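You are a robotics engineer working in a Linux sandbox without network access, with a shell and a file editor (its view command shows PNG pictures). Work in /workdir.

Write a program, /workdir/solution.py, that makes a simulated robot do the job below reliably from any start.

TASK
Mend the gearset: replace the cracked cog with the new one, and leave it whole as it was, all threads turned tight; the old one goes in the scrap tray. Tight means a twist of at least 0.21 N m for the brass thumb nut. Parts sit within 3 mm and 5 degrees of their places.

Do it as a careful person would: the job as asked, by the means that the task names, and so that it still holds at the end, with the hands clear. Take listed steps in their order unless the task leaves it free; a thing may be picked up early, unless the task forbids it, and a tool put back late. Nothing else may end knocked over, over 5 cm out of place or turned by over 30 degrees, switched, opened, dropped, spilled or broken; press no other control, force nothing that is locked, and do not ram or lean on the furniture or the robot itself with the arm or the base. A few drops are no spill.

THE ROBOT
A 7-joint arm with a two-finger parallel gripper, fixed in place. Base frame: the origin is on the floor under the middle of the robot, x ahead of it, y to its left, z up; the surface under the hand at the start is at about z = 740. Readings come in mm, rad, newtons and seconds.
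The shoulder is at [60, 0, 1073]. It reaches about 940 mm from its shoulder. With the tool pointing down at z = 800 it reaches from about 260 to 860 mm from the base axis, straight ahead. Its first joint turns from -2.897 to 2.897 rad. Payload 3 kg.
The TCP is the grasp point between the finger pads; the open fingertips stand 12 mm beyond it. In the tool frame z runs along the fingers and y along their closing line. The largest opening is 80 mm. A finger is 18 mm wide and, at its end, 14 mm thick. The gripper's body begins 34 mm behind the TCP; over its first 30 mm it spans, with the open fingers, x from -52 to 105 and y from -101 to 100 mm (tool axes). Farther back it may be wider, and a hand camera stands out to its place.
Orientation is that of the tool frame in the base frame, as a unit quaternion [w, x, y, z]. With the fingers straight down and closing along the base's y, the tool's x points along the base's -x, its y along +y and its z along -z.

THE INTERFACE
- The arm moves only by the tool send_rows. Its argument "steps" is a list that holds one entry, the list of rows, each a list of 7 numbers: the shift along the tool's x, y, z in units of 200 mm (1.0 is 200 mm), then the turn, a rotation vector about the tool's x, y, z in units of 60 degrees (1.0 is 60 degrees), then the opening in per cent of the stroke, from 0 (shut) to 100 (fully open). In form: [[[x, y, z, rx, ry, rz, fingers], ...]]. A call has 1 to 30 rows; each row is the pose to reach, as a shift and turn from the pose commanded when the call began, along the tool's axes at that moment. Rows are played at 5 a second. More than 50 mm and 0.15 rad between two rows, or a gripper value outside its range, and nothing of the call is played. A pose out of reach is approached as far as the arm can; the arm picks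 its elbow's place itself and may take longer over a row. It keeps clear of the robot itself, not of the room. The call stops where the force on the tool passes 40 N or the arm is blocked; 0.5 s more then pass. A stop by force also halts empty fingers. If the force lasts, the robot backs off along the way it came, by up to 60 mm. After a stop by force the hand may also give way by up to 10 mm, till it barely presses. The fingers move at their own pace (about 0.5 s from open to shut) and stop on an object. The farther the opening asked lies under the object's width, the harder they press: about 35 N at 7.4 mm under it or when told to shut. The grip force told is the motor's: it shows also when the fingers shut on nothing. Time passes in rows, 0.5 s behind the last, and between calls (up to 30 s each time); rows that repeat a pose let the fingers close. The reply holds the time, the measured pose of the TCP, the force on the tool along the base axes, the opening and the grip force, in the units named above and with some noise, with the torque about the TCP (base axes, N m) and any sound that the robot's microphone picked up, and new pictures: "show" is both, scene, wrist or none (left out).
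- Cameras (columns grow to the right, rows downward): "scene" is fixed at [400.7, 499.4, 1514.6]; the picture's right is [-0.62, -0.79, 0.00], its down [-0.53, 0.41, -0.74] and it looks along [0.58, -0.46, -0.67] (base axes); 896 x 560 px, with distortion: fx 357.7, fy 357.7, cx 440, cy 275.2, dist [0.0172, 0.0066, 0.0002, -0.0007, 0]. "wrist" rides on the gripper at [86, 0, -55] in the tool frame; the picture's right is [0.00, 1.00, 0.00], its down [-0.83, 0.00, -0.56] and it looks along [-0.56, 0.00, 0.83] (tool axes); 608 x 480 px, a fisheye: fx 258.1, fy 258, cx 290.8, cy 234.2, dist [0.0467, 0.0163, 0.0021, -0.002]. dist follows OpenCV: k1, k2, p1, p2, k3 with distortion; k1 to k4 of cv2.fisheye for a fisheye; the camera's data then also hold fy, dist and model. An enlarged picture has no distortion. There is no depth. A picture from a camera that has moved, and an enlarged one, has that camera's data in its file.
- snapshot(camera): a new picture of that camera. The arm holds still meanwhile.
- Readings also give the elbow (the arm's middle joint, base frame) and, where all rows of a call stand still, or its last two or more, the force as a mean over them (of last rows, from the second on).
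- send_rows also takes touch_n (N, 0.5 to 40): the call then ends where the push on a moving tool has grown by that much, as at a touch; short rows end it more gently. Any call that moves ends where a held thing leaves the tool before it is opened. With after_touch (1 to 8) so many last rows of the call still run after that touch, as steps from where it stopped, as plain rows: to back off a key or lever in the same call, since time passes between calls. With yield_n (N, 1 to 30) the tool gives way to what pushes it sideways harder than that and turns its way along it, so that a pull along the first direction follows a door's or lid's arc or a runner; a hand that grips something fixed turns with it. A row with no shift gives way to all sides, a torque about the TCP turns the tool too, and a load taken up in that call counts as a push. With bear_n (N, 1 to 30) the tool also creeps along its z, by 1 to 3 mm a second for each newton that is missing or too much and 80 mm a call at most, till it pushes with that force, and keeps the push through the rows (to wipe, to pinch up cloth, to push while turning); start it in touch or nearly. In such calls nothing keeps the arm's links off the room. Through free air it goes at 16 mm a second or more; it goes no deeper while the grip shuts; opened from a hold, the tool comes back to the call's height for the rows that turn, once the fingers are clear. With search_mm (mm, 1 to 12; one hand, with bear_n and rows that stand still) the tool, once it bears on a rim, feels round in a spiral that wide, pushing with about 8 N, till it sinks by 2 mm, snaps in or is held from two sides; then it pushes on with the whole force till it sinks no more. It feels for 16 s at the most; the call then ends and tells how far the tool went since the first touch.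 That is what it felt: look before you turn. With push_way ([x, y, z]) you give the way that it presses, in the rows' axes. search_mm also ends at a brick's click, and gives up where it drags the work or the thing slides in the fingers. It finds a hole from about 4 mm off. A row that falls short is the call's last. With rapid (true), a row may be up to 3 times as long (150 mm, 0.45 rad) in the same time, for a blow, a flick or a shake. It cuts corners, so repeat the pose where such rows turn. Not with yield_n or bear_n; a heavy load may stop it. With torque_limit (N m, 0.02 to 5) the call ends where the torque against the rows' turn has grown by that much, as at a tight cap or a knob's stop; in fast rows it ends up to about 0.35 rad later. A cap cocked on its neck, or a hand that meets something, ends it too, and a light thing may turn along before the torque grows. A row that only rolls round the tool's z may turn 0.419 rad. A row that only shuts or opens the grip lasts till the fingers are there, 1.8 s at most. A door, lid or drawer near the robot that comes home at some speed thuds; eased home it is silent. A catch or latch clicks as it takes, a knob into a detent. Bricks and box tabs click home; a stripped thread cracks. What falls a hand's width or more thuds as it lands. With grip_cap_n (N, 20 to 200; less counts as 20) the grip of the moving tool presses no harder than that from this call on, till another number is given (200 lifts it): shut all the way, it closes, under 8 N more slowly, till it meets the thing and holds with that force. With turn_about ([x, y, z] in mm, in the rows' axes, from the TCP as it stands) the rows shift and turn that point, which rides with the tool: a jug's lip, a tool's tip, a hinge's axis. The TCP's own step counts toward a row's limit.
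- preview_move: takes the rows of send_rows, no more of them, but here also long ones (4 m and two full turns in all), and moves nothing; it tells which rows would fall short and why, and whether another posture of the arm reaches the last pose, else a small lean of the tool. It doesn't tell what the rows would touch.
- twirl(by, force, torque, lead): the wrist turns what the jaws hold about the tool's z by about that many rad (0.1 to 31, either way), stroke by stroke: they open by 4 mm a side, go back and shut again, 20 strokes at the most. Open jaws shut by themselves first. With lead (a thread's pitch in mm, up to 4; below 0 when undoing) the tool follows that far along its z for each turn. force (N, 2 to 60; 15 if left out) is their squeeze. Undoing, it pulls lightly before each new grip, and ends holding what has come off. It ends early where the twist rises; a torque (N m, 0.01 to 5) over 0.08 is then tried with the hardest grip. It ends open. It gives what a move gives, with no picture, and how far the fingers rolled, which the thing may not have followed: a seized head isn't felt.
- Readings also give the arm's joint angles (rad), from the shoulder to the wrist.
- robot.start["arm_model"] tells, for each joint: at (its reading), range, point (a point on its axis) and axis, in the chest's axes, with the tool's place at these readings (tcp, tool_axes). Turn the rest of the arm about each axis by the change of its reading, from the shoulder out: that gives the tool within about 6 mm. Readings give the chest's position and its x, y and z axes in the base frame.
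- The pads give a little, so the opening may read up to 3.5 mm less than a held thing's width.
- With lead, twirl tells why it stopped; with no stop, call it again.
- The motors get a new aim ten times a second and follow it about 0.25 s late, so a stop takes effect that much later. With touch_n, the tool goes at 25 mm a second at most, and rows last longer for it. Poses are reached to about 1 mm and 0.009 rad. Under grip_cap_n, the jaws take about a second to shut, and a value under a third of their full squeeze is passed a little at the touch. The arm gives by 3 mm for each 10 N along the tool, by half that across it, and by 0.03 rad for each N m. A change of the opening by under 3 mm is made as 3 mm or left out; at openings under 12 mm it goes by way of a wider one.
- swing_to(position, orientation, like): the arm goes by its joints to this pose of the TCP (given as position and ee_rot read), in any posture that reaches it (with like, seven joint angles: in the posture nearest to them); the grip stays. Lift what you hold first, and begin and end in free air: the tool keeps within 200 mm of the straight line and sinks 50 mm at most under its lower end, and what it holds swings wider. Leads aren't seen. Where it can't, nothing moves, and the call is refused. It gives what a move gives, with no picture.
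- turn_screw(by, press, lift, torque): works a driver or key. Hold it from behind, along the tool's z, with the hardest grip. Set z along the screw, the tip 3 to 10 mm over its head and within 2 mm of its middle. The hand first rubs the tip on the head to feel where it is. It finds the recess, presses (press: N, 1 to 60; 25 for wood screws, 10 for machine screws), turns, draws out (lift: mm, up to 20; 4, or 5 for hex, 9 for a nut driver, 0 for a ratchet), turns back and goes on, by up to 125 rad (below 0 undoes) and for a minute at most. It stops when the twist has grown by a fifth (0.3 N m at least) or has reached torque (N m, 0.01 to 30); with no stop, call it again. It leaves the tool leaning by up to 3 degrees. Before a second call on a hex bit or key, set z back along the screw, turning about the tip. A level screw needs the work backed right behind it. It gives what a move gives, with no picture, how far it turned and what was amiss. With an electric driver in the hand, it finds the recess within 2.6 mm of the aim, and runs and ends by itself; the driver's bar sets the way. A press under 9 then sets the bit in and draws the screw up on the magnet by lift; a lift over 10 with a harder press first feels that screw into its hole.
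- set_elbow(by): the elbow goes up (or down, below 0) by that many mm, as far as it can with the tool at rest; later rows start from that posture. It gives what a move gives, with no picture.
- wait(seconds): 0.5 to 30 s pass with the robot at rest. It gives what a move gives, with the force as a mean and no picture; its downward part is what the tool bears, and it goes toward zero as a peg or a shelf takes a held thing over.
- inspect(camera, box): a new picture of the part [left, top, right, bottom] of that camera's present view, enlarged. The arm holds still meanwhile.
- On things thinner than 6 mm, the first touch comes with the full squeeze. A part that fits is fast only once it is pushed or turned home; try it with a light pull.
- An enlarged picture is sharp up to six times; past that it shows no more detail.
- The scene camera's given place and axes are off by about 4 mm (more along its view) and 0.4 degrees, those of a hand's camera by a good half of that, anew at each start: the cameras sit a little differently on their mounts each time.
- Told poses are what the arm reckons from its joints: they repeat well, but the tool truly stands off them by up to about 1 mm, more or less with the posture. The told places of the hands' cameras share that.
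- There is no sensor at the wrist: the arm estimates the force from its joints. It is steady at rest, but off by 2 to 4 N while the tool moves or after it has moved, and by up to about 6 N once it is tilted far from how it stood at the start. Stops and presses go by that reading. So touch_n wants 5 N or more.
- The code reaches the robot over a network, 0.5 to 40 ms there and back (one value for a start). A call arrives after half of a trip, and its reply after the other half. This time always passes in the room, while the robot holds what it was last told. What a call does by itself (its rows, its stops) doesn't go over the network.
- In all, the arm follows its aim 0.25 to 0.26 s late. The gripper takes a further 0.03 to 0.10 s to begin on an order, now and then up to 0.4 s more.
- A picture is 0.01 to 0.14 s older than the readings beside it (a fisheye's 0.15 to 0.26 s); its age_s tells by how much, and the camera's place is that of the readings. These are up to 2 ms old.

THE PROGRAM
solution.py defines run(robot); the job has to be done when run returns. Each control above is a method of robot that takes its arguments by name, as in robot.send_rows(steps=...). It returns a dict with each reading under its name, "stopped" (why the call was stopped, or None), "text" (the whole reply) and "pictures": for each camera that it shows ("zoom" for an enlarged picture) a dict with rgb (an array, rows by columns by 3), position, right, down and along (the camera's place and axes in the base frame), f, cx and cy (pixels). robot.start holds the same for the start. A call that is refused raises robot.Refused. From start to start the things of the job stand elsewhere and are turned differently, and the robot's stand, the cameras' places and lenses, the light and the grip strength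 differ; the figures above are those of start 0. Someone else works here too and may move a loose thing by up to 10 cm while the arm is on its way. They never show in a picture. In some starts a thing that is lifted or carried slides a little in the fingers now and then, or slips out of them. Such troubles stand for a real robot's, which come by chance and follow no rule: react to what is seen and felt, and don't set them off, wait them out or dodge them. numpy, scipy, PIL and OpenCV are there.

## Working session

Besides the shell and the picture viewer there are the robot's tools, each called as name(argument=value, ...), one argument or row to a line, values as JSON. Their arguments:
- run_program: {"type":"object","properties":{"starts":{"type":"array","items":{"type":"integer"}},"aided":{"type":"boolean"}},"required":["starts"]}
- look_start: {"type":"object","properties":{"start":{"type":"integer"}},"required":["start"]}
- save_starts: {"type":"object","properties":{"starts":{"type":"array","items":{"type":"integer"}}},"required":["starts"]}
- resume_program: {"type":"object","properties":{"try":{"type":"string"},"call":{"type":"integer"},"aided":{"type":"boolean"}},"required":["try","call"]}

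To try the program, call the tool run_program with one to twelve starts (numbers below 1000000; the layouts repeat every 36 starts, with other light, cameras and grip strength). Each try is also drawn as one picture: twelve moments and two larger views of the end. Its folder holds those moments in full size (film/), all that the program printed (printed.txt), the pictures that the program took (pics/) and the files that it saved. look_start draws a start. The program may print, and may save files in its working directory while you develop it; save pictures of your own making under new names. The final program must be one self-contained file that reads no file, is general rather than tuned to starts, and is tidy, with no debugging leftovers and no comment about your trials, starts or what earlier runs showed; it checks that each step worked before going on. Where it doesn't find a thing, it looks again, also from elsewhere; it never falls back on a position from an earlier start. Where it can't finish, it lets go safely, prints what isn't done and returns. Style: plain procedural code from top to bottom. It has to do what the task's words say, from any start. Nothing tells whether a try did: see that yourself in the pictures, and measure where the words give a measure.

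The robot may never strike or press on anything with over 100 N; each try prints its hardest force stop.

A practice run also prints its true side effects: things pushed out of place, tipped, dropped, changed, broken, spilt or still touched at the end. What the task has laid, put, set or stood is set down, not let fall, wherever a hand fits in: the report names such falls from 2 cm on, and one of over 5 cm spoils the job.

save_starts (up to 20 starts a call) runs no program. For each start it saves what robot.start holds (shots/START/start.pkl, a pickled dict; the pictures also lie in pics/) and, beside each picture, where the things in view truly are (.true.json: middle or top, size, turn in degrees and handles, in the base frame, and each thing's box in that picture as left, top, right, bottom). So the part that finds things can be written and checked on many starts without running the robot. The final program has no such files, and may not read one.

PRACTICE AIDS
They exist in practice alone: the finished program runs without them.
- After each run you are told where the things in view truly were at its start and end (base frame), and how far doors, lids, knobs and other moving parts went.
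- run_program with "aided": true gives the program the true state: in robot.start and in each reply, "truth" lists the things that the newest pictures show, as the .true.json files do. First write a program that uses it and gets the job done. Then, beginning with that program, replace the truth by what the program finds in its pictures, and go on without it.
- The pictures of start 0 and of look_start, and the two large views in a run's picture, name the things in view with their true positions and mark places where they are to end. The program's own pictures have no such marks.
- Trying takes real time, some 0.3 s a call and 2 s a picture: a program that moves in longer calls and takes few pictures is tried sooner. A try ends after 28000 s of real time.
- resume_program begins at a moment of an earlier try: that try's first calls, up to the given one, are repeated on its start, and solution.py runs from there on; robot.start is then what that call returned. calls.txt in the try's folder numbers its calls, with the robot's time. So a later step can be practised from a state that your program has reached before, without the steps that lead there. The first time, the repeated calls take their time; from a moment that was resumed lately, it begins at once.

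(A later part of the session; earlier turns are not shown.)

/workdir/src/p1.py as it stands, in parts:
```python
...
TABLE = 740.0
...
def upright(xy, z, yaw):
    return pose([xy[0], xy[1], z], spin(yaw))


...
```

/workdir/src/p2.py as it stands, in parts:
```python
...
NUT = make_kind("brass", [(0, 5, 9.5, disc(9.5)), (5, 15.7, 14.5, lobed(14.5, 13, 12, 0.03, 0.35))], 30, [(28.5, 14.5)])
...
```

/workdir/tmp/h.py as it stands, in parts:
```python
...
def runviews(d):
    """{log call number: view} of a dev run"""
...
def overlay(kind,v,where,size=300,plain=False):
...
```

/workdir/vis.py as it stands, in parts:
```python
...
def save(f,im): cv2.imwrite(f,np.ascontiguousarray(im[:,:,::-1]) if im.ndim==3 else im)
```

```bash
cd /workdir; cut -c1-330 runs/018_start8/log.txt | sed -n '22,120p'; sed -n '/#4[2-7]/p' runs/018_start1/log.txt
```

```text
    cal [608.7 332.2] 135.04 [ 1.6 -2.1  6.8] [-0.26, -0.03, -0.31] 20
    fit KNOB x4 [608.7 332.2 815. ] tilt0/0 yaw134.8 a=0.94 1.6s err[0.7 0.2 0. ] dyaw-0.2 tilt0
    fit TRAY x4 [282.8 427.9 740.1] tilt0/0 yaw98.8 a=0.89 0.9s err[-5.2 -1.1  0.1] dyaw0.8 tilt0
    fit TRAY x4 [295.4 425.9 756.2] tilt0/0 yaw93.7 a=0.80 0.9s err[ 7.4 -3.1 16.2] dyaw-4.3 tilt0
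    fit TRAY x4 [285.5 428.5 739.2] tilt0/0 yaw96.3 a=0.89 1.0s err[-2.5 -0.5 -0.8] dyaw-1.7 tilt0
    fit COG x4 [832.3 192.5 738.1] tilt0/0 yaw135.0 a=0.81 1.1s err[ 1.3  0.5 -1.9] dyaw0.0 tilt0
#31 t54 reach_for>travel 10  [682.7 258.5 858.9   0.    0.5 -39.6] F [ 0.7  0.  -0.7] Mz0.21 w44.0 
#32 t55 unscrew>reach_for 2  [682.2 259.2 838.9  -0.1  -0.3 -40.2] F [-0.7  0.1 -0.3] Mz0.08 w44.0 
#33 t58 reach_for>lower 12 {'touch_n': 7} [682.7 259.1 809.7   0.4  -0.  -40.2] F [0.1 1.4 0.3] Mz0.12 w44.0 
#34 t95 unscrew>twirl twirl {'by': -9, 'lead': -1.25, 'force': 45} [681.5 258.6 811.4  -0.    0.6 115.8] F [0. 0. 0.] Mz0.14 w44.5  fingers rolled: -9.006
#35 t96 unscrew>twirl 2  [682.4 258.9 810.4   0.1   0.2 115.8] F [-0.1  0.7 -0.2] Mz0.11 w41.5 
#36 t144 unscrew>twirl twirl {'by': -9, 'lead': -1.25, 'force': 45} [681.8 258.2 811.9  -0.    0.5  91.5] F [ 0.6 -0.5 -0.3] Mz0.15 w44.4  fingers rolled: -9.006
#37 t145 unscrew>twirl 2  [682.5 258.7 810.    0.2   0.   91.5] F [ 0.5 -0.1  0.2] Mz0.26 w41.4 
#38 t194 unscrew>twirl twirl {'by': -9, 'lead': -1.25, 'force': 45} [681.9 258.8 811.4   0.1   0.2  67.6] F [ 0.8 -0.4 -0.9] Mz0.07 w43.9  fingers rolled: -9.006
#39 t195 unscrew>twirl 2  [681.7 258.8 810.3   0.1   0.2  67.6] F [-0.1 -0.1 -0.6] Mz0.03 w43.9 
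#40 t232 unscrew>twirl twirl {'by': -9, 'lead': -1.25, 'force': 45} [681.9 258.6 812.7  -0.6  -0.7 223.6] F [ 0.8  0.2 -0.3] Mz-0.07 w44.0  fingers rolled: -9.006
#41 t233 unscrew>twirl 2  [681.9 258.8 810.6   0.1   0.3 223.5] F [-0.1  1.  -0.3] Mz-0.02 w44.0 
#42 t280 unscrew>twirl twirl {'by': -9, 'lead': -1.25, 'force': 45} [681.8 258.8 811.1   0.2  -0.3 198.9] F [-0.3  0.3  0.6] Mz0.15 w44.2  fingers rolled: -9.006
#43 t281 unscrew>twirl 2  [682.3 258.2 809.7  -0.1   0.3 198.9] F [ 0.  -0.5 -0.2] Mz-0.01 w44.2 
#44 t316 unscrew>twirl twirl {'by': -9, 'lead': -1.25, 'force': 45} [658.3 255.1 810.3  -0.7   0.4 194.8] F [-7.7 -2.4  2.1] Mz0.19 w0.0 g35 the force on the tool passed its limit at 46 N (the readings are from after the stop); the fingers rolled: -6.126
#45 t318 unscrew>twirl twirl {'by': -9, 'lead': -1.25, 'force': 45} [658.8 254.7 811.2  -0.6   0.5 194.7] F [ 0.7 -0.5 -1. ] Mz0.13 w0.0 g34 the jaws are shut, and hold nothing fingers rolled: 0.0
#46 t320 unscrew>twirl twirl {'by': -9, 'lead': -1.25, 'force': 45} [658.8 254.7 811.2  -0.6   0.5 194.7] F [ 0.7 -0.6 -0.9] Mz0.12 w0.0 g34 the jaws are shut, and hold nothing fingers rolled: 0.0
#47 t321 hold>set_fingers 1  [658.8 254.7 811.2  -0.6   0.5 194.7] F [ 0.8 -0.6 -0.9] Mz0.12 w0.0 g35 
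PRINT Again: the fingers did not get hold of the nut.
#48 t322 back_off>set_fingers 1  [658.8 254.7 811.2  -0.6   0.5 194.7] F [ 1.2 -0.6 -0.7] Mz0.12 w12.0 
#49 t323 back_off 3  [658.4 254.7 876.2  -0.6   0.5 194.6] F [0.  0.8 0.6] Mz0.05 w12.0 
#50 t328 views_round>travel 19  [659.6 254.4 910.1   0.    0.2  83. ] F [ 1.1  0.8 -0.3] Mz-0.08 w80.0 
#52 snapshot
#53 t334 views_round>travel 21  [659.2 255.1 909.6  -0.1   0.  -37.2] F [0.8 0.4 0. ] Mz-0.04 w80.0 
#55 snapshot
    fit NUT x2 [682.2 258.7 802.4] tilt0/0 yaw0.0 a=0.93 0.8s err[ 0.2 -0.3  0.4] dyaw-1.0 tilt0
    fit NUT x2 [697.6 296.1 739.6] tilt0/0 yaw0.0 a=0.35 0.6s err[ 15.6  37.1 -62.4] dyaw-1.0 tilt0
    fit NUT x2 [722.1 237.9 738.8] tilt0/0 yaw0.0 a=0.33 0.6s err[ 40.1 -21.1 -63.2] dyaw-1.0 tilt0
#56 t338 views_round>travel 4  [658.3 276.3 882.1  -0.1  -0.2 -37.2] F [0.3 0.7 1.2] Mz0.23 w80.0 
#58 snapshot
#59 t344 views_round>travel 21  [677.6 228.8 882.4   0.1  -0.1  82.7] F [0.8 0.2 1.8] Mz0.15 w80.0 
#61 snapshot
#62 t350 views_round>travel 21  [710.5 269.7 882.6  -0.2   0.1 202.4] F [ 0.4 -0.4  0.8] Mz-0.02 w80.0 
#64 snapshot
    fit NUT x3 [682.2 258.8 802.1] tilt1/-140 yaw1.3 a=0.94 2.3s err[ 0.2 -0.3  0.1] dyaw0.3 tilt0
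    fit NUT x3 [682.3 258.6 822.5] tilt179/129 yaw1.2 a=0.92 2.2s err[ 0.1 -0.3  4.5] dyaw0.2 tilt0
    fit NUT x3 [682.3 261.1 802.9] tilt15/-94 yaw1.2 a=0.91 2.2s err[0.2 0.1 0.6] dyaw0.2 tilt0
    fit NUT x3 [676.6 263.9 806.3] tilt51/-44 yaw7.1 a=0.88 2.2s err[-0.9  0.5  1.3] dyaw6.1 tilt0
    fit NUT x3 [678.8 257.9 803.3] tilt21/14 yaw-3.7 a=0.89 2.2s err[-0.4 -0.4  0.7] dyaw-4.7 tilt0
    fit NUT x3 [679.8 257.  803. ] tilt18/37 yaw4.5 a=0.90 2.2s err[-0.3 -0.6  0.6] dyaw3.5 tilt0
    fit NUT x3 [681.9 251.4 805.7] tilt49/89 yaw-4.2 a=0.88 2.2s err[ 0.  -1.6  1. ] dyaw-5.2 tilt0
    fit NUT x3 [683.7 257.3 802.6] tilt13/137 yaw0.1 a=0.91 2.2s err[ 0.4 -0.5  0.4] dyaw-0.9 tilt0
    fit NUT x3 [687.  258.7 803.5] tilt29/179 yaw-16.6 a=0.88 2.1s err[ 1.1 -0.2  0.5] dyaw12.4 tilt0
    fit NUT x3 [684.8 262.3 803.4] tilt27/-126 yaw-5.3 a=0.89 2.1s err[0.7 0.4 0.5] dyaw-6.3 tilt0
    fit NUT x3 [682.4 268.1 814.2] tilt104/-91 yaw-1.6 a=0.87 2.1s err[0.3 1.3 2.2] dyaw-2.6 tilt0
    fit NUT x3 [675.5 264.9 809.3] tilt73/-44 yaw29.5 a=0.88 2.1s err[-1.   0.7  1.7] dyaw-1.5 tilt0
    fit NUT x3 [673.1 257.9 814.2] tilt106/4 yaw122.4 a=0.86 2.1s err[-1.2 -0.7  2.1] dyaw1.4 tilt0
    fit NUT x3 [674.8 252.8 813.7] tilt103/41 yaw-56.1 a=0.86 2.1s err[-1.3 -1.1  2. ] dyaw2.9 tilt0
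    fit NUT x3 [681.6 249.7 809.1] tilt73/87 yaw-2.7 a=0.87 2.2s err[-0.  -1.7  1.5] dyaw-3.7 tilt0
    fit NUT x3 [689.2 252.3 814.4] tilt105/137 yaw53.0 a=0.88 2.2s err[ 1.5 -1.4  2.3] dyaw-8.0 tilt0
    fit NUT x3 [691.7 259.3 809.6] tilt76/-176 yaw-64.6 a=0.87 2.1s err[ 1.9 -0.2  1.5] dyaw-5.6 tilt0
    fit NUT x3 [689.1 264.8 809.4] tilt76/-139 yaw-24.8 a=0.88 2.1s err[1.2 0.8 1.4] dyaw4.2 tilt0
    fit NUT x3 [682.3 268.  814.8] tilt108/-91 yaw-0.7 a=0.87 2.1s err[0.2 1.4 2.3] dyaw-1.7 tilt0
    fit NUT x3 [678.9 261.7 820.5] tilt152/-43 yaw87.4 a=0.89 2.1s err[-0.4  0.2  3.4] dyaw-3.6 tilt0
    fit NUT x3 [676.8 259.4 819.3] tilt144/-8 yaw163.8 a=0.88 2.1s err[-0.5 -0.2  2.9] dyaw12.8 tilt0
    fit NUT x3 [678.6 254.4 818.9] tilt141/51 yaw-92.7 a=0.87 1.8s err[-0.2 -0.7  2.7] dyaw-3.7 tilt0
    fit NUT x3 [681.8 254.  820.6] tilt150/87 yaw4.9 a=0.89 1.9s err[ 0.  -1.1  3.6] dyaw3.9 tilt0
    fit NUT x3 [689.  252.4 815.3] tilt110/137 yaw60.5 a=0.88 2.1s err[ 1.5 -1.4  2.5] dyaw-0.5 tilt0
    fit NUT x3 [687.1 259.2 819.6] tilt146/-175 yaw170.9 a=0.88 2.1s err[ 0.6 -0.2  2.9] dyaw-10.1 tilt0
    fit NUT x3 [686.3 262.  818.9] tilt142/-141 yaw-74.0 a=0.87 2.1s err[ 0.4 -0.1  2.6] dyaw15.0 tilt0
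    fit NUT x3 [689.2 252.4 814.5] tilt106/138 yaw53.5 a=0.88 2.1s err[ 1.5 -1.4  2.3] dyaw-7.5 tilt0
    fit NUT x3 [689.2 252.4 814.5] tilt106/138 yaw53.6 a=0.88 2.2s err[ 1.5 -1.4  2.3] dyaw-7.4 tilt0
    fit NUT x3 [682.2 258.8 802.1] tilt0/-119 yaw1.2 a=0.94 2.1s err[ 0.2 -0.3  0.1] dyaw0.2 tilt0
#65 t386 reach_for>travel 22  [693.1 263.3 881.7   0.1  -0.1  56.7] F [0.8 0.5 0.2] Mz0.11 w44.0 
#66 t390 reach_for>travel 16  [682.5 258.6 867.1   0.1   0.3 -39.5] F [0.  0.4 0.2] Mz-0.15 w44.0 
#67 t391 unscrew>reach_for 2  [681.8 258.8 846.   -0.3  -0.1 -40. ] F [ 0.5  1.3 -0.5] Mz0.02 w44.0 
#68 t394 reach_for>lower 12 {'touch_n': 7} [682.7 258.6 816.9   0.3   0.  -40. ] F [ 0.8  0.2 -0.3] Mz-0.07 w44.0 
#69 t403 unscrew>twirl twirl {'by': -9, 'lead': -1.25, 'force': 45} [681.2 258.1 822.9   0.   -0.3 239.7] F [ 1.5  0.5 -1.2] Mz-0.11 w28.0 g44 it has come off its thread and is still held fingers rolled: -4.887
#70 t404 hold>set_fingers 1  [681.2 258.2 822.8   0.   -0.3 239.7] F [ 1.4  0.5 -1.2] Mz-0.10 w28.0 g45 
#71 t406 stand_on_table>unscrew 7 {'touch_n': 12} [681.4 258.1 843.5   0.   -0.3 239.7] F [ 1.8  0.2 -1.3] Mz-0.29 w28.0 g44 
#72 t410 hover_over>travel 15  [733.4 139.7 788.5  -0.2   0.  177.1] F [-0.2  0.9 -0.3] Mz0.24 w28.0 g44 
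#74 snapshot
    fit NUT/held x1 [-0.1 -0.  15.8] tilt180/56 yaw59.7 a=0.91 0.3s err[-0.7 -0.3 -1.2] dyaw-12.6 tilt0 TRUE[ 0.6 -0.4  6.6]
#75 t412 park>set_down 2  [733.3 140.2 778.4   0.4   0.2 176.6] F [ 0.6  0.3 -0.7] Mz0.05 w28.0 g45 
#76 t415 set_down>lower 14 {'touch_n': 6} [733.4 139.9 754.8  -0.2   0.  176.6] F [-0.1  0.4  1.5] Mz-0.14 w28.0 g45 stopped in row 13: the force on the tool changed by as much as was asked; the commanded po
#77 t416 let_go>set_fingers 1  [733.4 139.9 754.7  -0.2   0.  176.6] F [0.4 0.6 0.7] Mz-0.15 w42.0 
#78 t417 set_down>let_go 3  [733.4 139.8 805.   -0.2   0.  176.6] F [0.9 1.1 0.9] Mz-0.10 w42.0 
#80 snapshot
    fit NUT x1 [735.7 139.9 740. ] tilt0/0 yaw-50.4 a=0.71 0.7s err[ 0.7 -0.1  0. ] dyaw-0.4 tilt0
    fit NUT x1 [735.7 139.9 740. ] tilt0/0 yaw-50.3 a=0.71 0.7s err[ 0.7 -0.1  0. ] dyaw-0.3 tilt0
    fit NUT x1 [735.7 139.9 740. ] tilt0/0 yaw-50.4 a=0.71 0.7s err[ 0.7 -0.1  0. ] dyaw-0.4 tilt0
#81 t425 views_round>travel 20  [732.8 139.4 909.9   0.2  -0.1  71.8] F [ 0.4  0.7 -0.1] Mz-0.19 w80.0 
#83 snapshot
#84 t431 views_round>travel 21  [733.3 140.2 910.2  -0.   -0.1 -48.2] F [-0.1  0.   0. ] Mz0.02 w80.0 
#86 snapshot
    fit NUT x2 [735.3 140.4 741. ] tilt0/0 yaw-63.2 a=0.90 0.7s err[0.3 0.4 1. ] dyaw-13.2 tilt0
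#87 t434 views_round>travel 6  [714.9 162.9 820.8   0.2   0.2 -48.2] F [ 0.5 -0.2  0.8] Mz0.02 w80.0 
#89 snapshot
#90 t440 views_round>travel 21  [726.3 111.5 821.6   0.    0.2  71.7] F [0.9 0.5 0.9] Mz0.06 w80.0 
#92 snapshot
#93 t446 views_round>travel 21  [764.4 146.8 820.6  -0.4   0.1 191.7] F [ 0.3  0.3 -0.9] Mz-0.09 w80.0 
#95 snapshot
    fit NUT x3 [735.3 140.4 741. ] tilt0/0 yaw-63.2 a=0.00 0.5s err[ 61.3 -11.6   1. ] dyaw8.8 tilt0
    fit NUT x3 [735.3 140.4 756.7] tilt180/-90 yaw63.2 a=0.00 0.5s err[ 61.3 -11.6   0.7] dyaw-14.8 tilt0
#42 t268 unscrew>twirl twirl {'by': -9, 'lead': -1.25, 'force': 45} [685.4 248.6 810.9   0.1  -0.1  87.2] F [ 0.7 -0.4 -0.5] Mz-0.03 w43.6 it turns too hard, or the strokes slip, at about 0.66 N m fingers rolled: -3.543
#43 t269 unscrew>twirl 2  [685.3 248.6 809.8   0.1  -0.1  87.2] F [ 1.2  0.4 -0.1] Mz0.05 w43.6 
#44 t326 unscrew>twirl twirl {'by': -9, 'lead': -1.25, 'force': 45} [684.7 247.6 812.7  -0.    0.3  60.3] F [ 1.7 -0.1  0.6] Mz-0.08 w44.6  fingers rolled: -9.006
#45 t326 unscrew>twirl 2  [685.5 249.  810.3  -0.    0.3  60.3] F [3.2 0.8 0.2] Mz-0.09 w41.4 
#46 t339 unscrew>twirl twirl {'by': -9, 'lead': -1.25, 'force': 45} [680.7 254.5 810.2  -0.1   0.1 126. ] F [ 1.5 -1.   1.1] Mz-0.28 w28.1 g41 the force on the tool passed its limit at 40 N (the readings are from after the stop); the fingers rolled: -1.065
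#47 t365 unscrew>twirl twirl {'by': -9, 'lead': -1.25, 'force': 45} [681.6 243.7 815.1  -0.2   0.1 238. ] F [ 1.9  0.9 -2.1] Mz-0.29 w28.4 g41 it has come off its thread and is still held fingers rolled: -2.985
```

```bash
cd /workdir; for r in 014_start0 015_start1 015_start8 015_start9 015_start27 015_start17 015_start3; do echo == $r; grep -h "twirl" runs/$r/log.txt | cut -c1-260 | sed 's/F \[[^]]*\]//'; done; tail -30 runs/018_start8/log.txt | cut -c1-200
```

```text
== 014_start0
#41 t132 unscrew>twirl twirl {'force': 30, 'by': -31, 'lead': -1.25} [635.5 199.  813.1  -0.7  -0.1 240.5]  Mz-0.06 w44.1  fingers rolled: -17.628
#43 t207 unscrew>twirl twirl {'force': 30, 'by': -31, 'lead': -1.25} [635.6 198.8 816.7  -0.7   0.4 240.3]  Mz-0.02 w44.1  fingers rolled: -15.708
#45 t252 unscrew>twirl twirl {'force': 30, 'by': -31, 'lead': -1.25} [635.3 198.3 823.9  -0.1   0.1 240.7]  Mz-0.05 w28.1 it has come off its thread and is still held fingers rolled: -9.425
#60 t348 unscrew>twirl twirl {'force': 30, 'by': -31, 'lead': -1.25} [635.1  -9.5 813.7  -0.    0.1 220.5]  Mz-0.11 w44.9  fingers rolled: -16.93
#64 t424 unscrew>twirl twirl {'force': 30, 'by': -31, 'lead': -1.25} [635.3  -9.3 816.5   0.1   0.4 220.7]  Mz-0.22 w44.9  fingers rolled: -15.708
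#66 t456 unscrew>twirl twirl {'force': 30, 'by': -31, 'lead': -1.25} [635.6  -9.2 822.1  -0.5  -0.1 220.7]  Mz-0.05 w29.0 it has come off its thread and is still held fingers rolled: -6.283
#177 t688 screw_on>twirl twirl {'force': 30, 'by': 31, 'lead': 1.25, 'torque': 0.35} [ 635.7  199.1  813.3    0.4    0.2 -110.5]  Mz-0.03 w44.9  fingers rolled: 17.104
#181 t751 screw_on>twirl twirl {'force': 30, 'by': 31, 'lead': 1.25, 'torque': 0.35} [ 635.5  198.5  811.1    0.1   -0.1 -110.9]  Mz-0.02 w44.9  fingers rolled: 15.708
#185 t788 screw_on>twirl twirl {'force': 30, 'by': 31, 'lead': 1.25, 'torque': 0.35} [635.6 198.7 810.6   0.   -0.   -9.6]  Mz-0.02 w44.4 the twist at the wrist rose to the torque asked for fingers rolled: 5.428
#204 t872 screw_on>twirl twirl {'force': 30, 'by': 31, 'lead': 1.25, 'torque': 0.35} [ 635.4   -9.6  814.8    0.3    0.6 -140.7]  Mz0.05 w44.1  fingers rolled: 17.453
#206 t932 screw_on>twirl twirl {'force': 30, 'by': 31, 'lead': 1.25, 'torque': 0.35} [ 634.9   -9.6  811.9    0.5   -0.3 -141.2]  Mz-0.03 w44.1  fingers rolled: 15.708
#210 t969 screw_on>twirl twirl {'force': 30, 'by': 31, 'lead': 1.25, 'torque': 0.35} [635.4  -9.6 810.2  -0.   -0.5 -11.7]  Mz-0.03 w44.1 the twist at the wrist rose to the torque asked for fingers rolled: 4.974
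== 015_start1
#37 t129 unscrew>twirl twirl {'force': 30, 'by': -31, 'lead': -1.25} [685.1 248.4 813.5   0.3  -0.2 240.7]  Mz-0.02 w45.0  fingers rolled: -17.279
#38 t130 unscrew>twirl 2  [685.1 248.4 813.5   0.3  -0.2 240.7]  Mz-0.02 w41.8 
#39 t204 unscrew>twirl twirl {'force': 30, 'by': -31, 'lead': -1.25} [685.5 248.8 817.1   0.4  -0.3 240.4]  Mz-0.12 w45.0  fingers rolled: -15.708
#40 t204 unscrew>twirl 2  [685.5 248.9 817.1  -0.2   0.1 240.4]  Mz-0.12 w41.8 
#41 t236 unscrew>twirl twirl {'force': 30, 'by': -31, 'lead': -1.25} [685.  249.1 823.9  -0.4  -0.1 240.4]  Mz-0.28 w28.8 it has come off its thread and is still held fingers rolled: -6.283
#54 t329 unscrew>twirl twirl {'force': 30, 'by': -31, 'lead': -1.25} [684.9  40.5 812.4  -0.5   0.1 219.8]  Mz-0.09 w45.0  fingers rolled: -16.93
#55 t330 unscrew>twirl 2  [686.1  40.7 812.2  -0.    0.1 219.9]  Mz-0.09 w41.8 
#56 t404 unscrew>twirl twirl {'force': 30, 'by': -31, 'lead': -1.25} [684.7  40.2 815.7  -0.4   0.1 220.2]  Mz-0.16 w45.0  fingers rolled: -15.708
#57 t405 unscrew>twirl 2  [685.8  40.8 815.8   0.1   0.1 220.2]  Mz-0.09 w41.8 
#58 t451 unscrew>twirl twirl {'force': 30, 'by': -31, 'lead': -1.25} [683.9  40.3 822.6   0.2   0.1 220.4]  Mz-0.13 w28.8 it has come off its thread and is still held fingers rolled: -9.425
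#150 t656 screw_on>twirl twirl {'force': 30, 'by': 31, 'lead': 1.25, 'torque': 0.35} [ 685.3  249.3  813.4    0.5   -0.5 -100.6]  Mz0.00 w44.3  fingers rolled: 19.897
#151 t657 screw_on>twirl 2  [ 685.4  248.4  813.4   -0.1   -0.1 -100.6]  Mz0.04 w44.3 
#152 t718 screw_on>twirl twirl {'force': 30, 'by': 31, 'lead': 1.25, 'torque': 0.35} [ 685.2  248.1  809.     0.5   -0.6 -101.8]  Mz0.06 w44.3  fingers rolled: 15.708
#153 t719 screw_on>twirl 2  [ 685.1  248.6  809.3   -0.2    0.3 -101.8]  Mz0.00 w44.3 
#154 t788 screw_on>twirl twirl {'force': 30, 'by': 31, 'lead': 1.25, 'torque': 0.35} [685.6 247.9 810.1  -0.8  -0.4 110.6]  Mz-0.12 w44.3 the twist at the wrist rose to the torque asked for fingers rolled: 8.57
#155 t789 screw_on>twirl 2  [684.8 249.1 810.1  -0.2   0.4 110.6]  Mz-0.01 w44.3 
#169 t872 screw_on>twirl twirl {'force': 30, 'by': 31, 'lead': 1.25, 'torque': 0.35} [ 685.1   40.6  813.7    0.8   -0.5 -130.8]  Mz-0.14 w45.0  fingers rolled: 19.024
#170 t873 screw_on>twirl 2  [ 685.5   40.7  813.7   -0.2    0.2 -130.9]  Mz-0.13 w41.8 
#171 t933 screw_on>twirl twirl {'force': 30, 'by': 31, 'lead': 1.25, 'torque': 0.35} [ 685.5   41.   809.6    0.     0.3 -131.8]  Mz-0.05 w45.0  fingers rolled: 15.708
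#172 t934 screw_on>twirl 2  [ 685.6   40.3  809.5    0.1   -0.3 -131.8]  Mz0.03 w41.8 
#173 t993 screw_on>twirl twirl {'force': 30, 'by': 31, 'lead': 1.25, 'torque': 0.35} [685.3  40.8 810.5   0.   -0.1  45. ]  Mz-0.05 w44.6 the twist at the wrist rose to the torque asked for fingers rolled: 9.442
#174 t994 screw_on>twirl 2  [685.3  40.8 810.5   0.   -0.1  45. ]  Mz-0.06 w41.4 
== 015_start8
#38 t133 unscrew>twirl twirl {'force': 30, 'by': -31, 'lead': -1.25} [681.5 258.3 813.3   0.3  -0.2 240.1]  Mz-0.06 w44.2  fingers rolled: -15.184
#39 t134 unscrew>twirl 2  [682.  258.7 813.3  -0.    0.3 240.1]  Mz-0.13 w44.2 
#40 t207 unscrew>twirl twirl {'force': 30, 'by': -31, 'lead': -1.25} [681.4 258.1 816.7   0.1   0.1 240.2]  Mz-0.05 w44.2  fingers rolled: -15.708
#41 t208 unscrew>twirl 2  [682.4 258.6 816.6   0.1   0.1 240.2]  Mz0.02 w44.2 
#42 t252 unscrew>twirl twirl {'force': 30, 'by': -31, 'lead': -1.25} [681.3 258.2 823.   -0.1   0.2 240.1]  Mz-0.19 w28.1 it has come off its thread and is still held fingers rolled: -9.425
#56 t356 unscrew>twirl twirl {'force': 30, 'by': -31, 'lead': -1.25} [534.5 405.8 814.7  -0.6  -0.2 261.1]  Mz-0.09 w45.1  fingers rolled: -17.279
#57 t357 unscrew>twirl 2  [534.9 405.3 814.8  -0.2   0.  261.1]  Mz-0.04 w42.1 
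#58 t430 unscrew>twirl twirl {'force': 30, 'by': -31, 'lead': -1.25} [534.7 405.4 817.7  -0.2  -0.3 261.8]  Mz0.16 w44.2  fingers rolled: -15.708
#59 t431 unscrew>twirl 2  [534.7 405.4 817.7  -0.2  -0.3 261.8]  Mz0.16 w44.2 
#60 t462 unscrew>twirl twirl {'force': 30, 'by': -31, 'lead': -1.25} [534.3 405.4 824.2   0.1  -0.3 261.9]  Mz0.07 w28.0 it has come off its thread and is still held fingers rolled: -6.283
#156 t691 screw_on>twirl twirl {'force': 30, 'by': 31, 'lead': 1.25, 'torque': 0.35} [ 681.7  258.6  813.5   -0.3    0.  -104.8]  Mz-0.13 w44.9  fingers rolled: 17.802
#157 t692 screw_on>twirl 2  [ 682.   258.4  813.7   -0.3    0.  -104.8]  Mz-0.18 w41.9 
#158 t753 screw_on>twirl twirl {'force': 30, 'by': 31, 'lead': 1.25, 'torque': 0.35} [ 681.8  259.   811.4   -0.    -0.2 -105.1]  Mz-0.02 w44.9  fingers rolled: 15.708
#159 t754 screw_on>twirl 2  [ 682.4  258.   811.5   -0.    -0.2 -105.1]  Mz-0.02 w41.9 
#160 t820 screw_on>twirl twirl {'force': 30, 'by': 31, 'lead': 1.25, 'torque': 0.35} [681.6 257.9 811.1   0.2   0.2 127. ]  Mz-0.15 w45.1  fingers rolled: 9.233
#161 t821 screw_on>twirl 2  [682.5 258.6 811.2  -0.3  -0.1 127. ]  Mz-0.12 w42.1 
#162 t880 screw_on>twirl twirl {'force': 30, 'by': 31, 'lead': 1.25, 'torque': 0.35} [ 682.1  259.   813.4   -0.3   -0.1 -132.5]  Mz-0.02 w43.7  fingers rolled: 5.079
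#163 t881 screw_on>twirl 2  [ 682.4  258.4  813.9    0.1    0.  -132.5]  Mz-0.04 w43.7 
#164 t944 screw_on>twirl twirl {'force': 30, 'by': 31, 'lead': 1.25, 'torque': 0.35} [ 681.5  257.6  815.4   -0.2    0.1 -116.7]  Mz0.05 w45.0  fingers rolled: 12.235
#165 t945 screw_on>twirl 2  [ 681.9  259.   815.1   -0.2    0.1 -116.7]  Mz0.13 w42.0 
#174 t1034 screw_on>twirl twirl {'force': 30, 'by': 31, 'lead': 1.25, 'torque': 0.35} [682.3 259.1 811.4   0.1  -0.3 212.5]  Mz0.02 w44.2 the twist at the wrist rose to the torque asked for fingers rolled: 14.382
#175 t1035 screw_on>twirl 2  [682.5 258.2 811.2  -0.1   0.2 212.5]  Mz-0.09 w44.2 
#189 t1118 screw_on>twirl twirl {'force': 30, 'by': 31, 'lead': 1.25, 'torque': 0.35} [534.7 406.  813.7   0.5  -0.  -95.7]  Mz0.11 w44.2  fingers rolled: 19.024
#190 t1119 screw_on>twirl 2  [535.3 405.7 814.1  -0.2   0.3 -95.7]  Mz0.04 w44.2 
#191 t1180 screw_on>twirl twirl {'force': 30, 'by': 31, 'lead': 1.25, 'torque': 0.35} [534.8 405.6 811.6   0.5  -0.1 -86.5]  Mz0.04 w44.2  fingers rolled: 15.533
#192 t1181 screw_on>twirl 2  [534.8 405.7 811.5  -0.2   0.1 -86.5]  Mz0.04 w44.2 
#193 t1217 screw_on>twirl twirl {'force': 30, 'by': 31, 'lead': 1.25, 'torque': 0.35} [534.8 405.5 811.2  -0.2  -0.   92.6]  Mz0.06 w43.2 the twist at the wrist rose to the torque asked for fingers rolled: 4.136
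#194 t1218 screw_on>twirl 2  [534.8 405.6 811.2  -0.2  -0.   92.6]  Mz0.05 w43.2 
== 015_start9
#37 t130 unscrew>twirl twirl {'force': 30, 'by': -31, 'lead': -1.25} [273.5 766.3 813.9   0.2   0.  270.9]  Mz-0.08 w45.0  fingers rolled: -16.93
#38 t131 unscrew>twirl 2  [272.8 767.1 813.3   0.2   0.  270.9]  Mz-0.06 w42.1 
#39 t203 unscrew>twirl twirl {'force': 30, 'by': -31, 'lead': -1.25} [273.3 766.6 816.7   0.1  -0.4 270.6]  Mz-0.09 w44.3  fingers rolled: -15.708
#40 t204 unscrew>twirl 2  [273.2 766.6 816.5  -0.2   0.1 270.6]  Mz-0.10 w44.3 
#41 t249 unscrew>twirl twirl {'force': 30, 'by': -31, 'lead': -1.25} [273.8 766.7 822.9   0.   -0.2 271. ]  Mz-0.08 w28.1 it has come off its thread and is still held fingers rolled: -9.425
#54 t342 unscrew>twirl twirl {'force': 30, 'by': -31, 'lead': -1.25} [420.5 619.6 812.3  -0.4  -0.7 270.2]  Mz-0.04 w44.6  fingers rolled: -16.93
#55 t343 unscrew>twirl 2  [420.1 620.2 812.   -0.1  -0.1 270.2]  Mz-0.09 w41.8 
#56 t418 unscrew>twirl twirl {'force': 30, 'by': -31, 'lead': -1.25} [420.7 619.  815.4   0.   -0.5 270.6]  Mz-0.02 w44.3  fingers rolled: -15.708
#57 t419 unscrew>twirl 2  [420.3 620.7 815.5  -0.2  -0.  270.6]  Mz-0.04 w44.3 
#58 t449 unscrew>twirl twirl {'force': 30, 'by': -31, 'lead': -1.25} [419.8 619.7 821.1  -0.1   0.1 270.7]  Mz-0.08 w28.1 it has come off its thread and is still held fingers rolled: -6.283
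#135 t631 screw_on>twirl twirl {'force': 30, 'by': 31, 'lead': 1.25, 'torque': 0.35} [272.6 767.1 813.7   0.2  -0.5 -25.5]  Mz0.00 w45.0  fingers rolled: 19.548
#136 t632 screw_on>twirl 2  [272.5 766.7 814.   -0.1   0.1 -25.5]  Mz-0.01 w41.8 
#137 t692 screw_on>twirl twirl {'force': 30, 'by': 31, 'lead': 1.25, 'torque': 0.35} [273.1 766.7 811.1   0.1   0.1 -26.7]  Mz-0.01 w45.0  fingers rolled: 15.708
#138 t693 screw_on>twirl 2  [273.1 766.7 811.1   0.1   0.1 -26.7]  Mz0.00 w41.8 
#139 t733 screw_on>twirl twirl {'force': 30, 'by': 31, 'lead': 1.25, 'torque': 0.35} [273.1 766.8 810.2  -0.1   0.1   3.4]  Mz-0.11 w45.4 the twist at the wrist rose to the torque asked for fingers rolled: 3.386
#140 t734 screw_on>twirl 2  [273.1 766.8 810.2  -0.1   0.1   3.4]  Mz-0.10 w42.1 
#156 t819 screw_on>twirl twirl {'force': 30, 'by': 31, 'lead': 1.25, 'torque': 0.35} [420.1 619.8 811.9   0.4   0.  -65. ]  Mz-0.05 w44.3  fingers rolled: 16.93
#157 t820 screw_on>twirl 2  [419.8 620.7 811.8  -0.   -0.3 -65. ]  Mz0.00 w44.3 
#158 t881 screw_on>twirl twirl {'force': 30, 'by': 31, 'lead': 1.25, 'torque': 0.35} [420.6 619.8 808.6   0.7   0.4 -55.5]  Mz-0.03 w44.3  fingers rolled: 15.533
#159 t882 screw_on>twirl 2  [420.2 620.  808.5  -0.2  -0.  -55.4]  Mz-0.06 w44.3 
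#160 t917 screw_on>twirl twirl {'force': 30, 'by': 31, 'lead': 1.25, 'torque': 0.35} [420.  619.3 808.3  -0.4   0.1  36.6]  Mz-0.01 w44.3 the twist at the wrist rose to the torque asked for fingers rolled: 5.428
#161 t918 screw_on>twirl 2  [420.3 620.9 808.4  -0.4   0.1  36.7]  Mz0.02 w44.3 
== 015_start27
#37 t130 unscrew>twirl twirl {'force': 30, 'by': -31, 'lead': -1.25} [272.3 766.5 812.9   0.2  -0.2 270.1]  Mz0.03 w44.5  fingers rolled: -16.93
#38 t131 unscrew>twirl 2  [272.1 766.4 812.4  -0.    0.3 270.2]  Mz0.19 w41.6 
#39 t203 unscrew>twirl twirl {'force': 30, 'by': -31, 'lead': -1.25} [272.2 766.7 816.6   0.4  -0.2 270.2]  Mz0.09 w44.2  fingers rolled: -15.708
#40 t204 unscrew>twirl 2  [272.2 766.7 816.7   0.1  -0.2 270.2]  Mz0.14 w44.2 
#41 t235 unscrew>twirl twirl {'force': 30, 'by': -31, 'lead': -1.25} [272.6 766.7 822.9   0.   -0.3 270.2]  Mz0.08 w28.1 it has come off its thread and is still held fingers rolled: -6.283
#54 t328 unscrew>twirl twirl {'force': 30, 'by': -31, 'lead': -1.25} [419.5 619.9 813.    0.4  -0.1 270.8]  Mz0.18 w44.7  fingers rolled: -16.93
#55 t329 unscrew>twirl 2  [419.5 619.9 813.    0.4  -0.1 270.8]  Mz0.16 w41.6 
#56 t401 unscrew>twirl twirl {'force': 30, 'by': -31, 'lead': -1.25} [419.5 619.6 816.6   0.6  -0.4 270.9]  Mz0.13 w44.5  fingers rolled: -15.708
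#57 t402 unscrew>twirl 2  [419.6 619.8 816.5  -0.2  -0.1 271. ]  Mz0.13 w41.6 
#58 t446 unscrew>twirl twirl {'force': 30, 'by': -31, 'lead': -1.25} [419.4 619.1 823.6  -0.1  -0.4 270.6]  Mz0.16 w28.3 it has come off its thread and is still held fingers rolled: -9.425
#148 t645 screw_on>twirl twirl {'force': 30, 'by': 31, 'lead': 1.25, 'torque': 0.35} [272.2 766.6 815.3  -0.6  -0.1 -25.7]  Mz0.17 w44.2  fingers rolled: 16.232
#149 t646 screw_on>twirl 2  [272.3 766.5 815.4  -0.1   0.  -25.5]  Mz0.14 w44.2 
#150 t707 screw_on>twirl twirl {'force': 30, 'by': 31, 'lead': 1.25, 'torque': 0.35} [273.3 766.8 810.6  -0.2  -0.3 -26.1]  Mz0.13 w44.2  fingers rolled: 15.708
#151 t708 screw_on>twirl 2  [272.4 766.4 810.7  -0.3   0.2 -26.1]  Mz0.19 w44.2 
#152 t765 screw_on>twirl twirl {'force': 30, 'by': 31, 'lead': 1.25, 'torque': 0.35} [273.2 764.9 808.2   0.1   0.1 -61.1]  Mz0.15 w28.1 the arm has no room for the strokes fingers rolled: 7.33
#153 t794 screw_on>twirl twirl {'force': 30, 'by': 31, 'lead': 1.25, 'torque': 0.35} [272.8 767.1 807.7   0.   -0.   56.3]  Mz0.15 w43.4 the twist at the wrist rose to the torque asked for fingers rolled: 1.047
#154 t795 screw_on>twirl 2  [271.8 767.1 807.7   0.   -0.   56.3]  Mz0.26 w43.4 
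#168 t875 screw_on>twirl twirl {'force': 30, 'by': 31, 'lead': 1.25, 'torque': 0.35} [419.1 620.5 813.1   0.3  -0.4 -65.3]  Mz0.23 w44.2  fingers rolled: 16.755
#169 t876 screw_on>twirl 2  [419.4 619.4 812.6   0.   -0.  -65.3]  Mz0.19 w44.2 
#170 t937 screw_on>twirl twirl {'force': 30, 'by': 31, 'lead': 1.25, 'torque': 0.35} [419.5 619.5 809.2   0.4   0.3 -55.8]  Mz0.15 w44.2  fingers rolled: 15.533
#171 t938 screw_on>twirl 2  [419.4 619.6 809.2  -0.1   0.1 -55.8]  Mz0.11 w44.2 
#172 t973 screw_on>twirl twirl {'force': 30, 'by': 31, 'lead': 1.25, 'torque': 0.35} [419.4 619.8 807.8  -0.4   0.6  29.5]  Mz0.08 w43.4 the twist at the wrist rose to the torque asked for fingers rolled: 5.445
#173 t974 screw_on>twirl 2  [419.3 619.7 807.8  -0.1   0.1  29.5]  Mz0.08 w43.4 
== 015_start17
#37 t130 unscrew>twirl twirl {'force': 30, 'by': -31, 'lead': -1.25} [308.3 730.3 814.8   0.8   0.2 280. ]  Mz0.14 w44.6  fingers rolled: -17.104
#38 t131 unscrew>twirl 2  [307.  729.8 814.8   0.1   0.1 279.9]  Mz0.08 w41.5 
#39 t203 unscrew>twirl twirl {'force': 30, 'by': -31, 'lead': -1.25} [308.1 731.2 819.    0.5  -0.1 280.1]  Mz0.05 w44.0  fingers rolled: -15.708
#40 t204 unscrew>twirl 2  [306.8 730.1 819.2  -0.    0.2 280.1]  Mz-0.03 w44.0 
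#41 t263 unscrew>twirl twirl {'force': 30, 'by': -31, 'lead': -1.25} [308.2 730.9 828.    0.3   0.  279.8]  Mz0.05 w27.9 it has come off its thread and is still held fingers rolled: -12.566
#54 t355 unscrew>twirl twirl {'force': 30, 'by': -31, 'lead': -1.25} [455.4 583.7 815.1   0.5   0.8 270.2]  Mz0.06 w44.6  fingers rolled: -16.93
#55 t356 unscrew>twirl 2  [454.  583.  815.3   0.1  -0.1 270.2]  Mz0.10 w41.5 
#56 t429 unscrew>twirl twirl {'force': 30, 'by': -31, 'lead': -1.25} [455.1 584.2 820.9   0.6   0.2 269.9]  Mz0.10 w44.0  fingers rolled: -15.708
#57 t430 unscrew>twirl 2  [454.8 583.6 820.9   0.1  -0.1 270. ]  Mz-0.01 w44.0 
#58 t461 unscrew>twirl twirl {'force': 30, 'by': -31, 'lead': -1.25} [455.5 583.3 827.8   0.    0.2 269.6]  Mz0.06 w27.9 it has come off its thread and is still held fingers rolled: -6.283
== 015_start3
#37 t130 unscrew>twirl twirl {'force': 30, 'by': -31, 'lead': -1.25} [685.3 247.9 812.5  -0.6  -0.3 240.4]  Mz-0.06 w44.1  fingers rolled: -17.453
#38 t131 unscrew>twirl 2  [685.3 247.9 812.5   0.   -0.3 240.4]  Mz-0.03 w44.1 
#39 t207 unscrew>twirl twirl {'force': 30, 'by': -31, 'lead': -1.25} [685.1 248.2 815.2  -0.5   0.1 241.4]  Mz0.00 w44.1  fingers rolled: -15.708
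#40 t208 unscrew>twirl 2  [685.4 247.6 815.4   0.1   0.3 241.4]  Mz-0.04 w44.1 
#41 t238 unscrew>twirl twirl {'force': 30, 'by': -31, 'lead': -1.25} [685.4 248.5 820.8  -0.1   0.1 241.6]  Mz-0.15 w28.1 it has come off its thread and is still held fingers rolled: -6.283
#101 t474 search>overview 22  [ 455.   489.1 1091.     0.1   -0.2  182.7] F [ 1.3  0.7 -0.8] Mz-0.15 w80.0 
#102 t477 search>overview 9  [ 397.8  544.8 1090.1    0.2    0.1  238.2] F [1.  0.6 0.1] Mz-0.10 w80.0 
#104 snapshot
#105 t480 search>overview 9  [ 609.2  332.1 1090.2   -0.1    0.1  211.3] F [ 0.3 -0.1  0. ] Mz-0.01 w80.0 
#107 snapshot
#108 t484 search>overview 9  [ 699.6   47.1 1089.6    0.2   -0.1  184.1] F [ 0.5  1.2 -0.1] Mz-0.21 w80.0 
#110 snapshot
    fit NUT x4 [674.8 152.4 741.6] tilt0/0 yaw-63.2 a=0.86 0.9s err[0.8 0.4 1.6] dyaw8.8 tilt0
#111 t489 views_round>travel 12  [704.  159.2 821.3   0.1   0.1 193.8] F [ 0.9 -0.3 -0.2] Mz0.03 w80.0 
#113 snapshot
#114 t495 views_round>travel 22  [666.  123.2 861.7  -0.1  -0.1  74. ] F [ 1.2  0.7 -0.8] Mz-0.02 w80.0 
#116 snapshot
#117 t501 views_round>travel 22  [654.6 174.  821.8   0.2  -0.1 -45.9] F [-0.2 -0.3 -1. ] Mz-0.09 w80.0 
#119 snapshot
    fit NUT x3 [674.8 151.6 739.6] tilt1/108 yaw-71.7 a=0.96 2.2s err[ 0.7 -0.2 -0.4] dyaw0.3 tilt0
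    fit NUT x3 [674.6 151.9 760. ] tilt179/-28 yaw78.4 a=0.96 2.1s err[ 0.7 -0.1  4. ] dyaw0.4 tilt0
    fit NUT x3 [674.6 151.9 760. ] tilt179/-24 yaw78.4 a=0.96 2.2s err[ 0.7 -0.1  4. ] dyaw0.4 tilt0
    fit NUT x3 [674.8 151.6 739.6] tilt1/108 yaw-71.7 a=0.96 2.1s err[ 0.7 -0.2 -0.4] dyaw0.3 tilt0
#120 t516 reach_for>travel 22  [666.  162.  831.3  -0.2  -0.3 100.9] F [-0.7  1.   1. ] Mz0.03 w44.0 
#121 t520 reach_for>travel 16  [674.5 150.1 805.    0.1   0.2 197.7] F [1.  0.3 0.7] Mz0.06 w44.0 
#123 snapshot
    fit NUT x1 [674.7 151.6 740. ] tilt0/0 yaw-72.1 a=0.96 0.8s err[ 0.7 -0.4  0. ] dyaw-0.1 tilt0
#124 t522 take>reach_for 2  [675.1 152.9 784.   -0.    0.2 198.2] F [ 0.  -0.5  0.6] Mz0.05 w44.0 
#125 t525 reach_for>lower 12 {'touch_n': 7} [674.9 150.7 754.3   0.3  -0.2 197.7] F [ 0.6 -1.1  0. ] Mz-0.02 w44.0 
#126 t526 hold>set_fingers 1  [674.9 150.7 754.1   0.3  -0.2 197.7] F [ 0.9 -0.8  0. ] Mz-0.05 w28.7 g45 
#127 t528 take>lift 4  [674.9 150.8 774.6   0.3  -0.2 197.7] F [ 0.   1.1 -0.5] Mz-0.20 w28.7 g45 
#128 t532 travel 22  [720.6 142.7 839.5  -0.3  -0.2  69.3] F [-0.7  0.4 -0.5] Mz-0.12 w28.7 g45 
#129 t534 travel 7  [733.6 140.  839.8   0.1   0.3  34.9] F [ 0.8  0.5 -1. ] Mz-0.06 w28.7 g45 
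#130 t536 <module> 9  [732.9 139.9 814.  -18.7  27.3  34.6] F [ 0.2 -0.3 -1. ] Mz0.29 w28.7 g45 
FAILED the arm fell short of its aim: None
```

```bash
cd /workdir; ls runs/018_start8 runs/018_start8/film; ls runs
```

```text
runs/018_start8:
calls.txt
film
film.png
log.txt
pics
printed.txt
solution.py

runs/018_start8/film:
00_0s.png
01_14s.png
02_28s.png
03_42s.png
04_95s.png
05_194s.png
06_232s.png
07_316s.png
08_386s.png
09_432s.png
10_489s.png
11_536s.png
003_start0
004_start0
005_start0
006_start0
007_start0
008_start0
009_start0
010_start0
011_start0
012_start0
012_start1
012_start10
012_start13
012_start16
012_start17
012_start21
012_start22
012_start27
012_start3
012_start5
012_start8
013_start0
014_start0
015_start1
015_start17
015_start27
015_start3
015_start8
015_start9
016_start0
017_start1
018_start1
018_start8
```

```bash
cd /workdir; cat tmp/h.py tmp/sub.py; ls runs/018_start8/pics | head -50
```

```text
import sys,glob,json,pickle,time,warnings,re; sys.path.insert(0,'/workdir')
import vis
from vis import load,gtruth,save
for f in sorted(glob.glob('/workdir/src/p[0-9].py')): exec(compile(open(f).read(),f,'exec'))
np.set_printoptions(precision=2,suppress=True,linewidth=200)
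DS=(0,1,3,5,8,10,13,16,17,21,22,27)
def wr(s): return sorted(glob.glob(f'/workdir/runs/012_start{s}/pics/*_wrist.png'))
def things(s):
    out={}
    for c in ('scene','wrist'):
        for t in json.load(open(f'/workdir/shots/{s%36}/pics/000_{c}.true.json'))['things']:
            if 'centre' in t: out[(t['name'],tuple(t['centre']))]=t
    return list(out.values())
CAMT=pose([86,0,-55],np.array([[0,1,0],[-0.829,0,-0.559],[-0.559,0,0.829]]).T)
def mv(f,mount=np.eye(4),width=80):
    v=make_view(load(f),mount); v.tool=v.told@np.linalg.inv(CAMT); v.width=width; return v
def runviews(d):
    """{log call number: view} of a dev run"""
    L=open(f'/workdir/runs/{d}/log.txt').read().split('\n'); fs=sorted(glob.glob(f'/workdir/runs/{d}/pics/*_wrist.png'),key=lambda f:int(f.split('/')[-1].split('_')[0]))[1:]
    mount=np.eye(4)
    for l in L:
        if l.startswith('    cal'):
            g=re.findall(r'\[([^\]]*)\]',l); mount=offset(np.r_[[float(x) for x in g[1].split()],[float(x) for x in g[2].split(',')]])
    out={}; w=80; k=0
    for l in L:
        m=re.search(r' w([\d.]+)',l)
        if l.startswith('#') and m: w=float(m.group(1))
        if l.startswith('#') and l.split()[1]=='snapshot' and k<len(fs):
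            out[int(l.split()[0][1:])]=(fs[k],mount,w); k+=1
    return lambda n: mv(*out[n]),out
def overlay(kind,v,where,size=300,plain=False):
    H,W=v.rgb.shape[:2]; c=project(v,placed(where,[0,0,kind.height/2])); d=np.linalg.norm(where[:3,3]-v.pose[:3,3]); r=(np.hypot(kind.radius,kind.height/2)+12)/d*v.picture['f']*1.1
    uv=np.stack(np.meshgrid(np.linspace(c[0]-r,c[0]+r,size),np.linspace(c[1]-r,c[1]+r,size)),-1)
    im=cv2.remap(v.rgb,uv.astype(np.float32),None,cv2.INTER_CUBIC); way=rays(v,uv)
    if plain: return im
    g=(outline_gap(kind,where,v.pose[:3,3],way.reshape(-1,3))<0).reshape(size,size).astype(np.uint8)
    m=cv2.remap(colour_mask(v,kind.colour).astype(np.uint8),uv.astype(np.float32),None,cv2.INTER_NEAREST)
    k=np.ones((2,2),np.uint8)
    im[cv2.morphologyEx(m,cv2.MORPH_GRADIENT,k)>0]=(255,255,0)
    im[cv2.morphologyEx(behind_hand(v,way).astype(np.uint8),cv2.MORPH_GRADIENT,k)>0]=(0,255,0)
    im[cv2.morphologyEx(g,cv2.MORPH_GRADIENT,k)>0]=(0,0,255)
    return im
def tile(ims,cols):
    ims=ims+[ims[0]*0]*(-len(ims)%cols); return np.vstack([np.hstack(ims[i:i+cols]) for i in range(0,len(ims),cols)])
def sub(f,a,b,n=1):
    f='/workdir/src/'+f+'.py'
    s=open(f).read(); assert s.count(a)>=1,(f,a)
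    if n==1: assert s.count(a)==1,(f,a,s.count(a))
    open(f,'w').write(s.replace(a,b))
def redef(f,name,new):
    import re
    f='/workdir/src/'+f+'.py'
    s=open(f).read(); i=s.index('def '+name+'('); m=re.search(r'\n\n\n(?=\S)',s[i:]); j=i+m.start()+1 if m else len(s)
    new=new.strip('\n')
    open(f,'w').write(s[:i]+new+'\n'+s[j:] if new else s[:i]+s[j:].lstrip('\n'))
000_scene.json
000_scene.png
000_wrist.json
000_wrist.png
005_wrist.json
005_wrist.png
009_wrist.json
009_wrist.png
014_wrist.json
014_wrist.png
018_wrist.json
018_wrist.png
021_wrist.json
021_wrist.png
025_wrist.json
025_wrist.png
029_wrist.json
029_wrist.png
032_wrist.json
032_wrist.png
036_wrist.json
036_wrist.png
065_wrist.json
065_wrist.png
069_wrist.json
069_wrist.png
072_wrist.json
072_wrist.png
075_wrist.json
075_wrist.png
078_wrist.json
078_wrist.png
090_wrist.json
090_wrist.png
096_wrist.json
096_wrist.png
099_wrist.json
099_wrist.png
103_wrist.json
103_wrist.png
106_wrist.json
106_wrist.png
109_wrist.json
109_wrist.png
112_wrist.json
112_wrist.png
118_wrist.json
118_wrist.png
122_wrist.json
122_wrist.png
```

```bash
cd /workdir; cat > tmp/a.py <<'E'
exec(open('/workdir/tmp/h.py').read())
V,idx=runviews('018_start8')
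v=V(80); w=upright((735.7,139.9),TABLE,-50.4)
v2=V(74)
from PIL import Image
im=np.hstack([cv2.resize(v.rgb,(506,400)),overlay(NUT,v,w,400,True),overlay(NUT,v,w,400)])
Image.fromarray(im).save('/workdir/tmp/o.png')
E
python3 tmp/a.py
```

```text
(no output)
```

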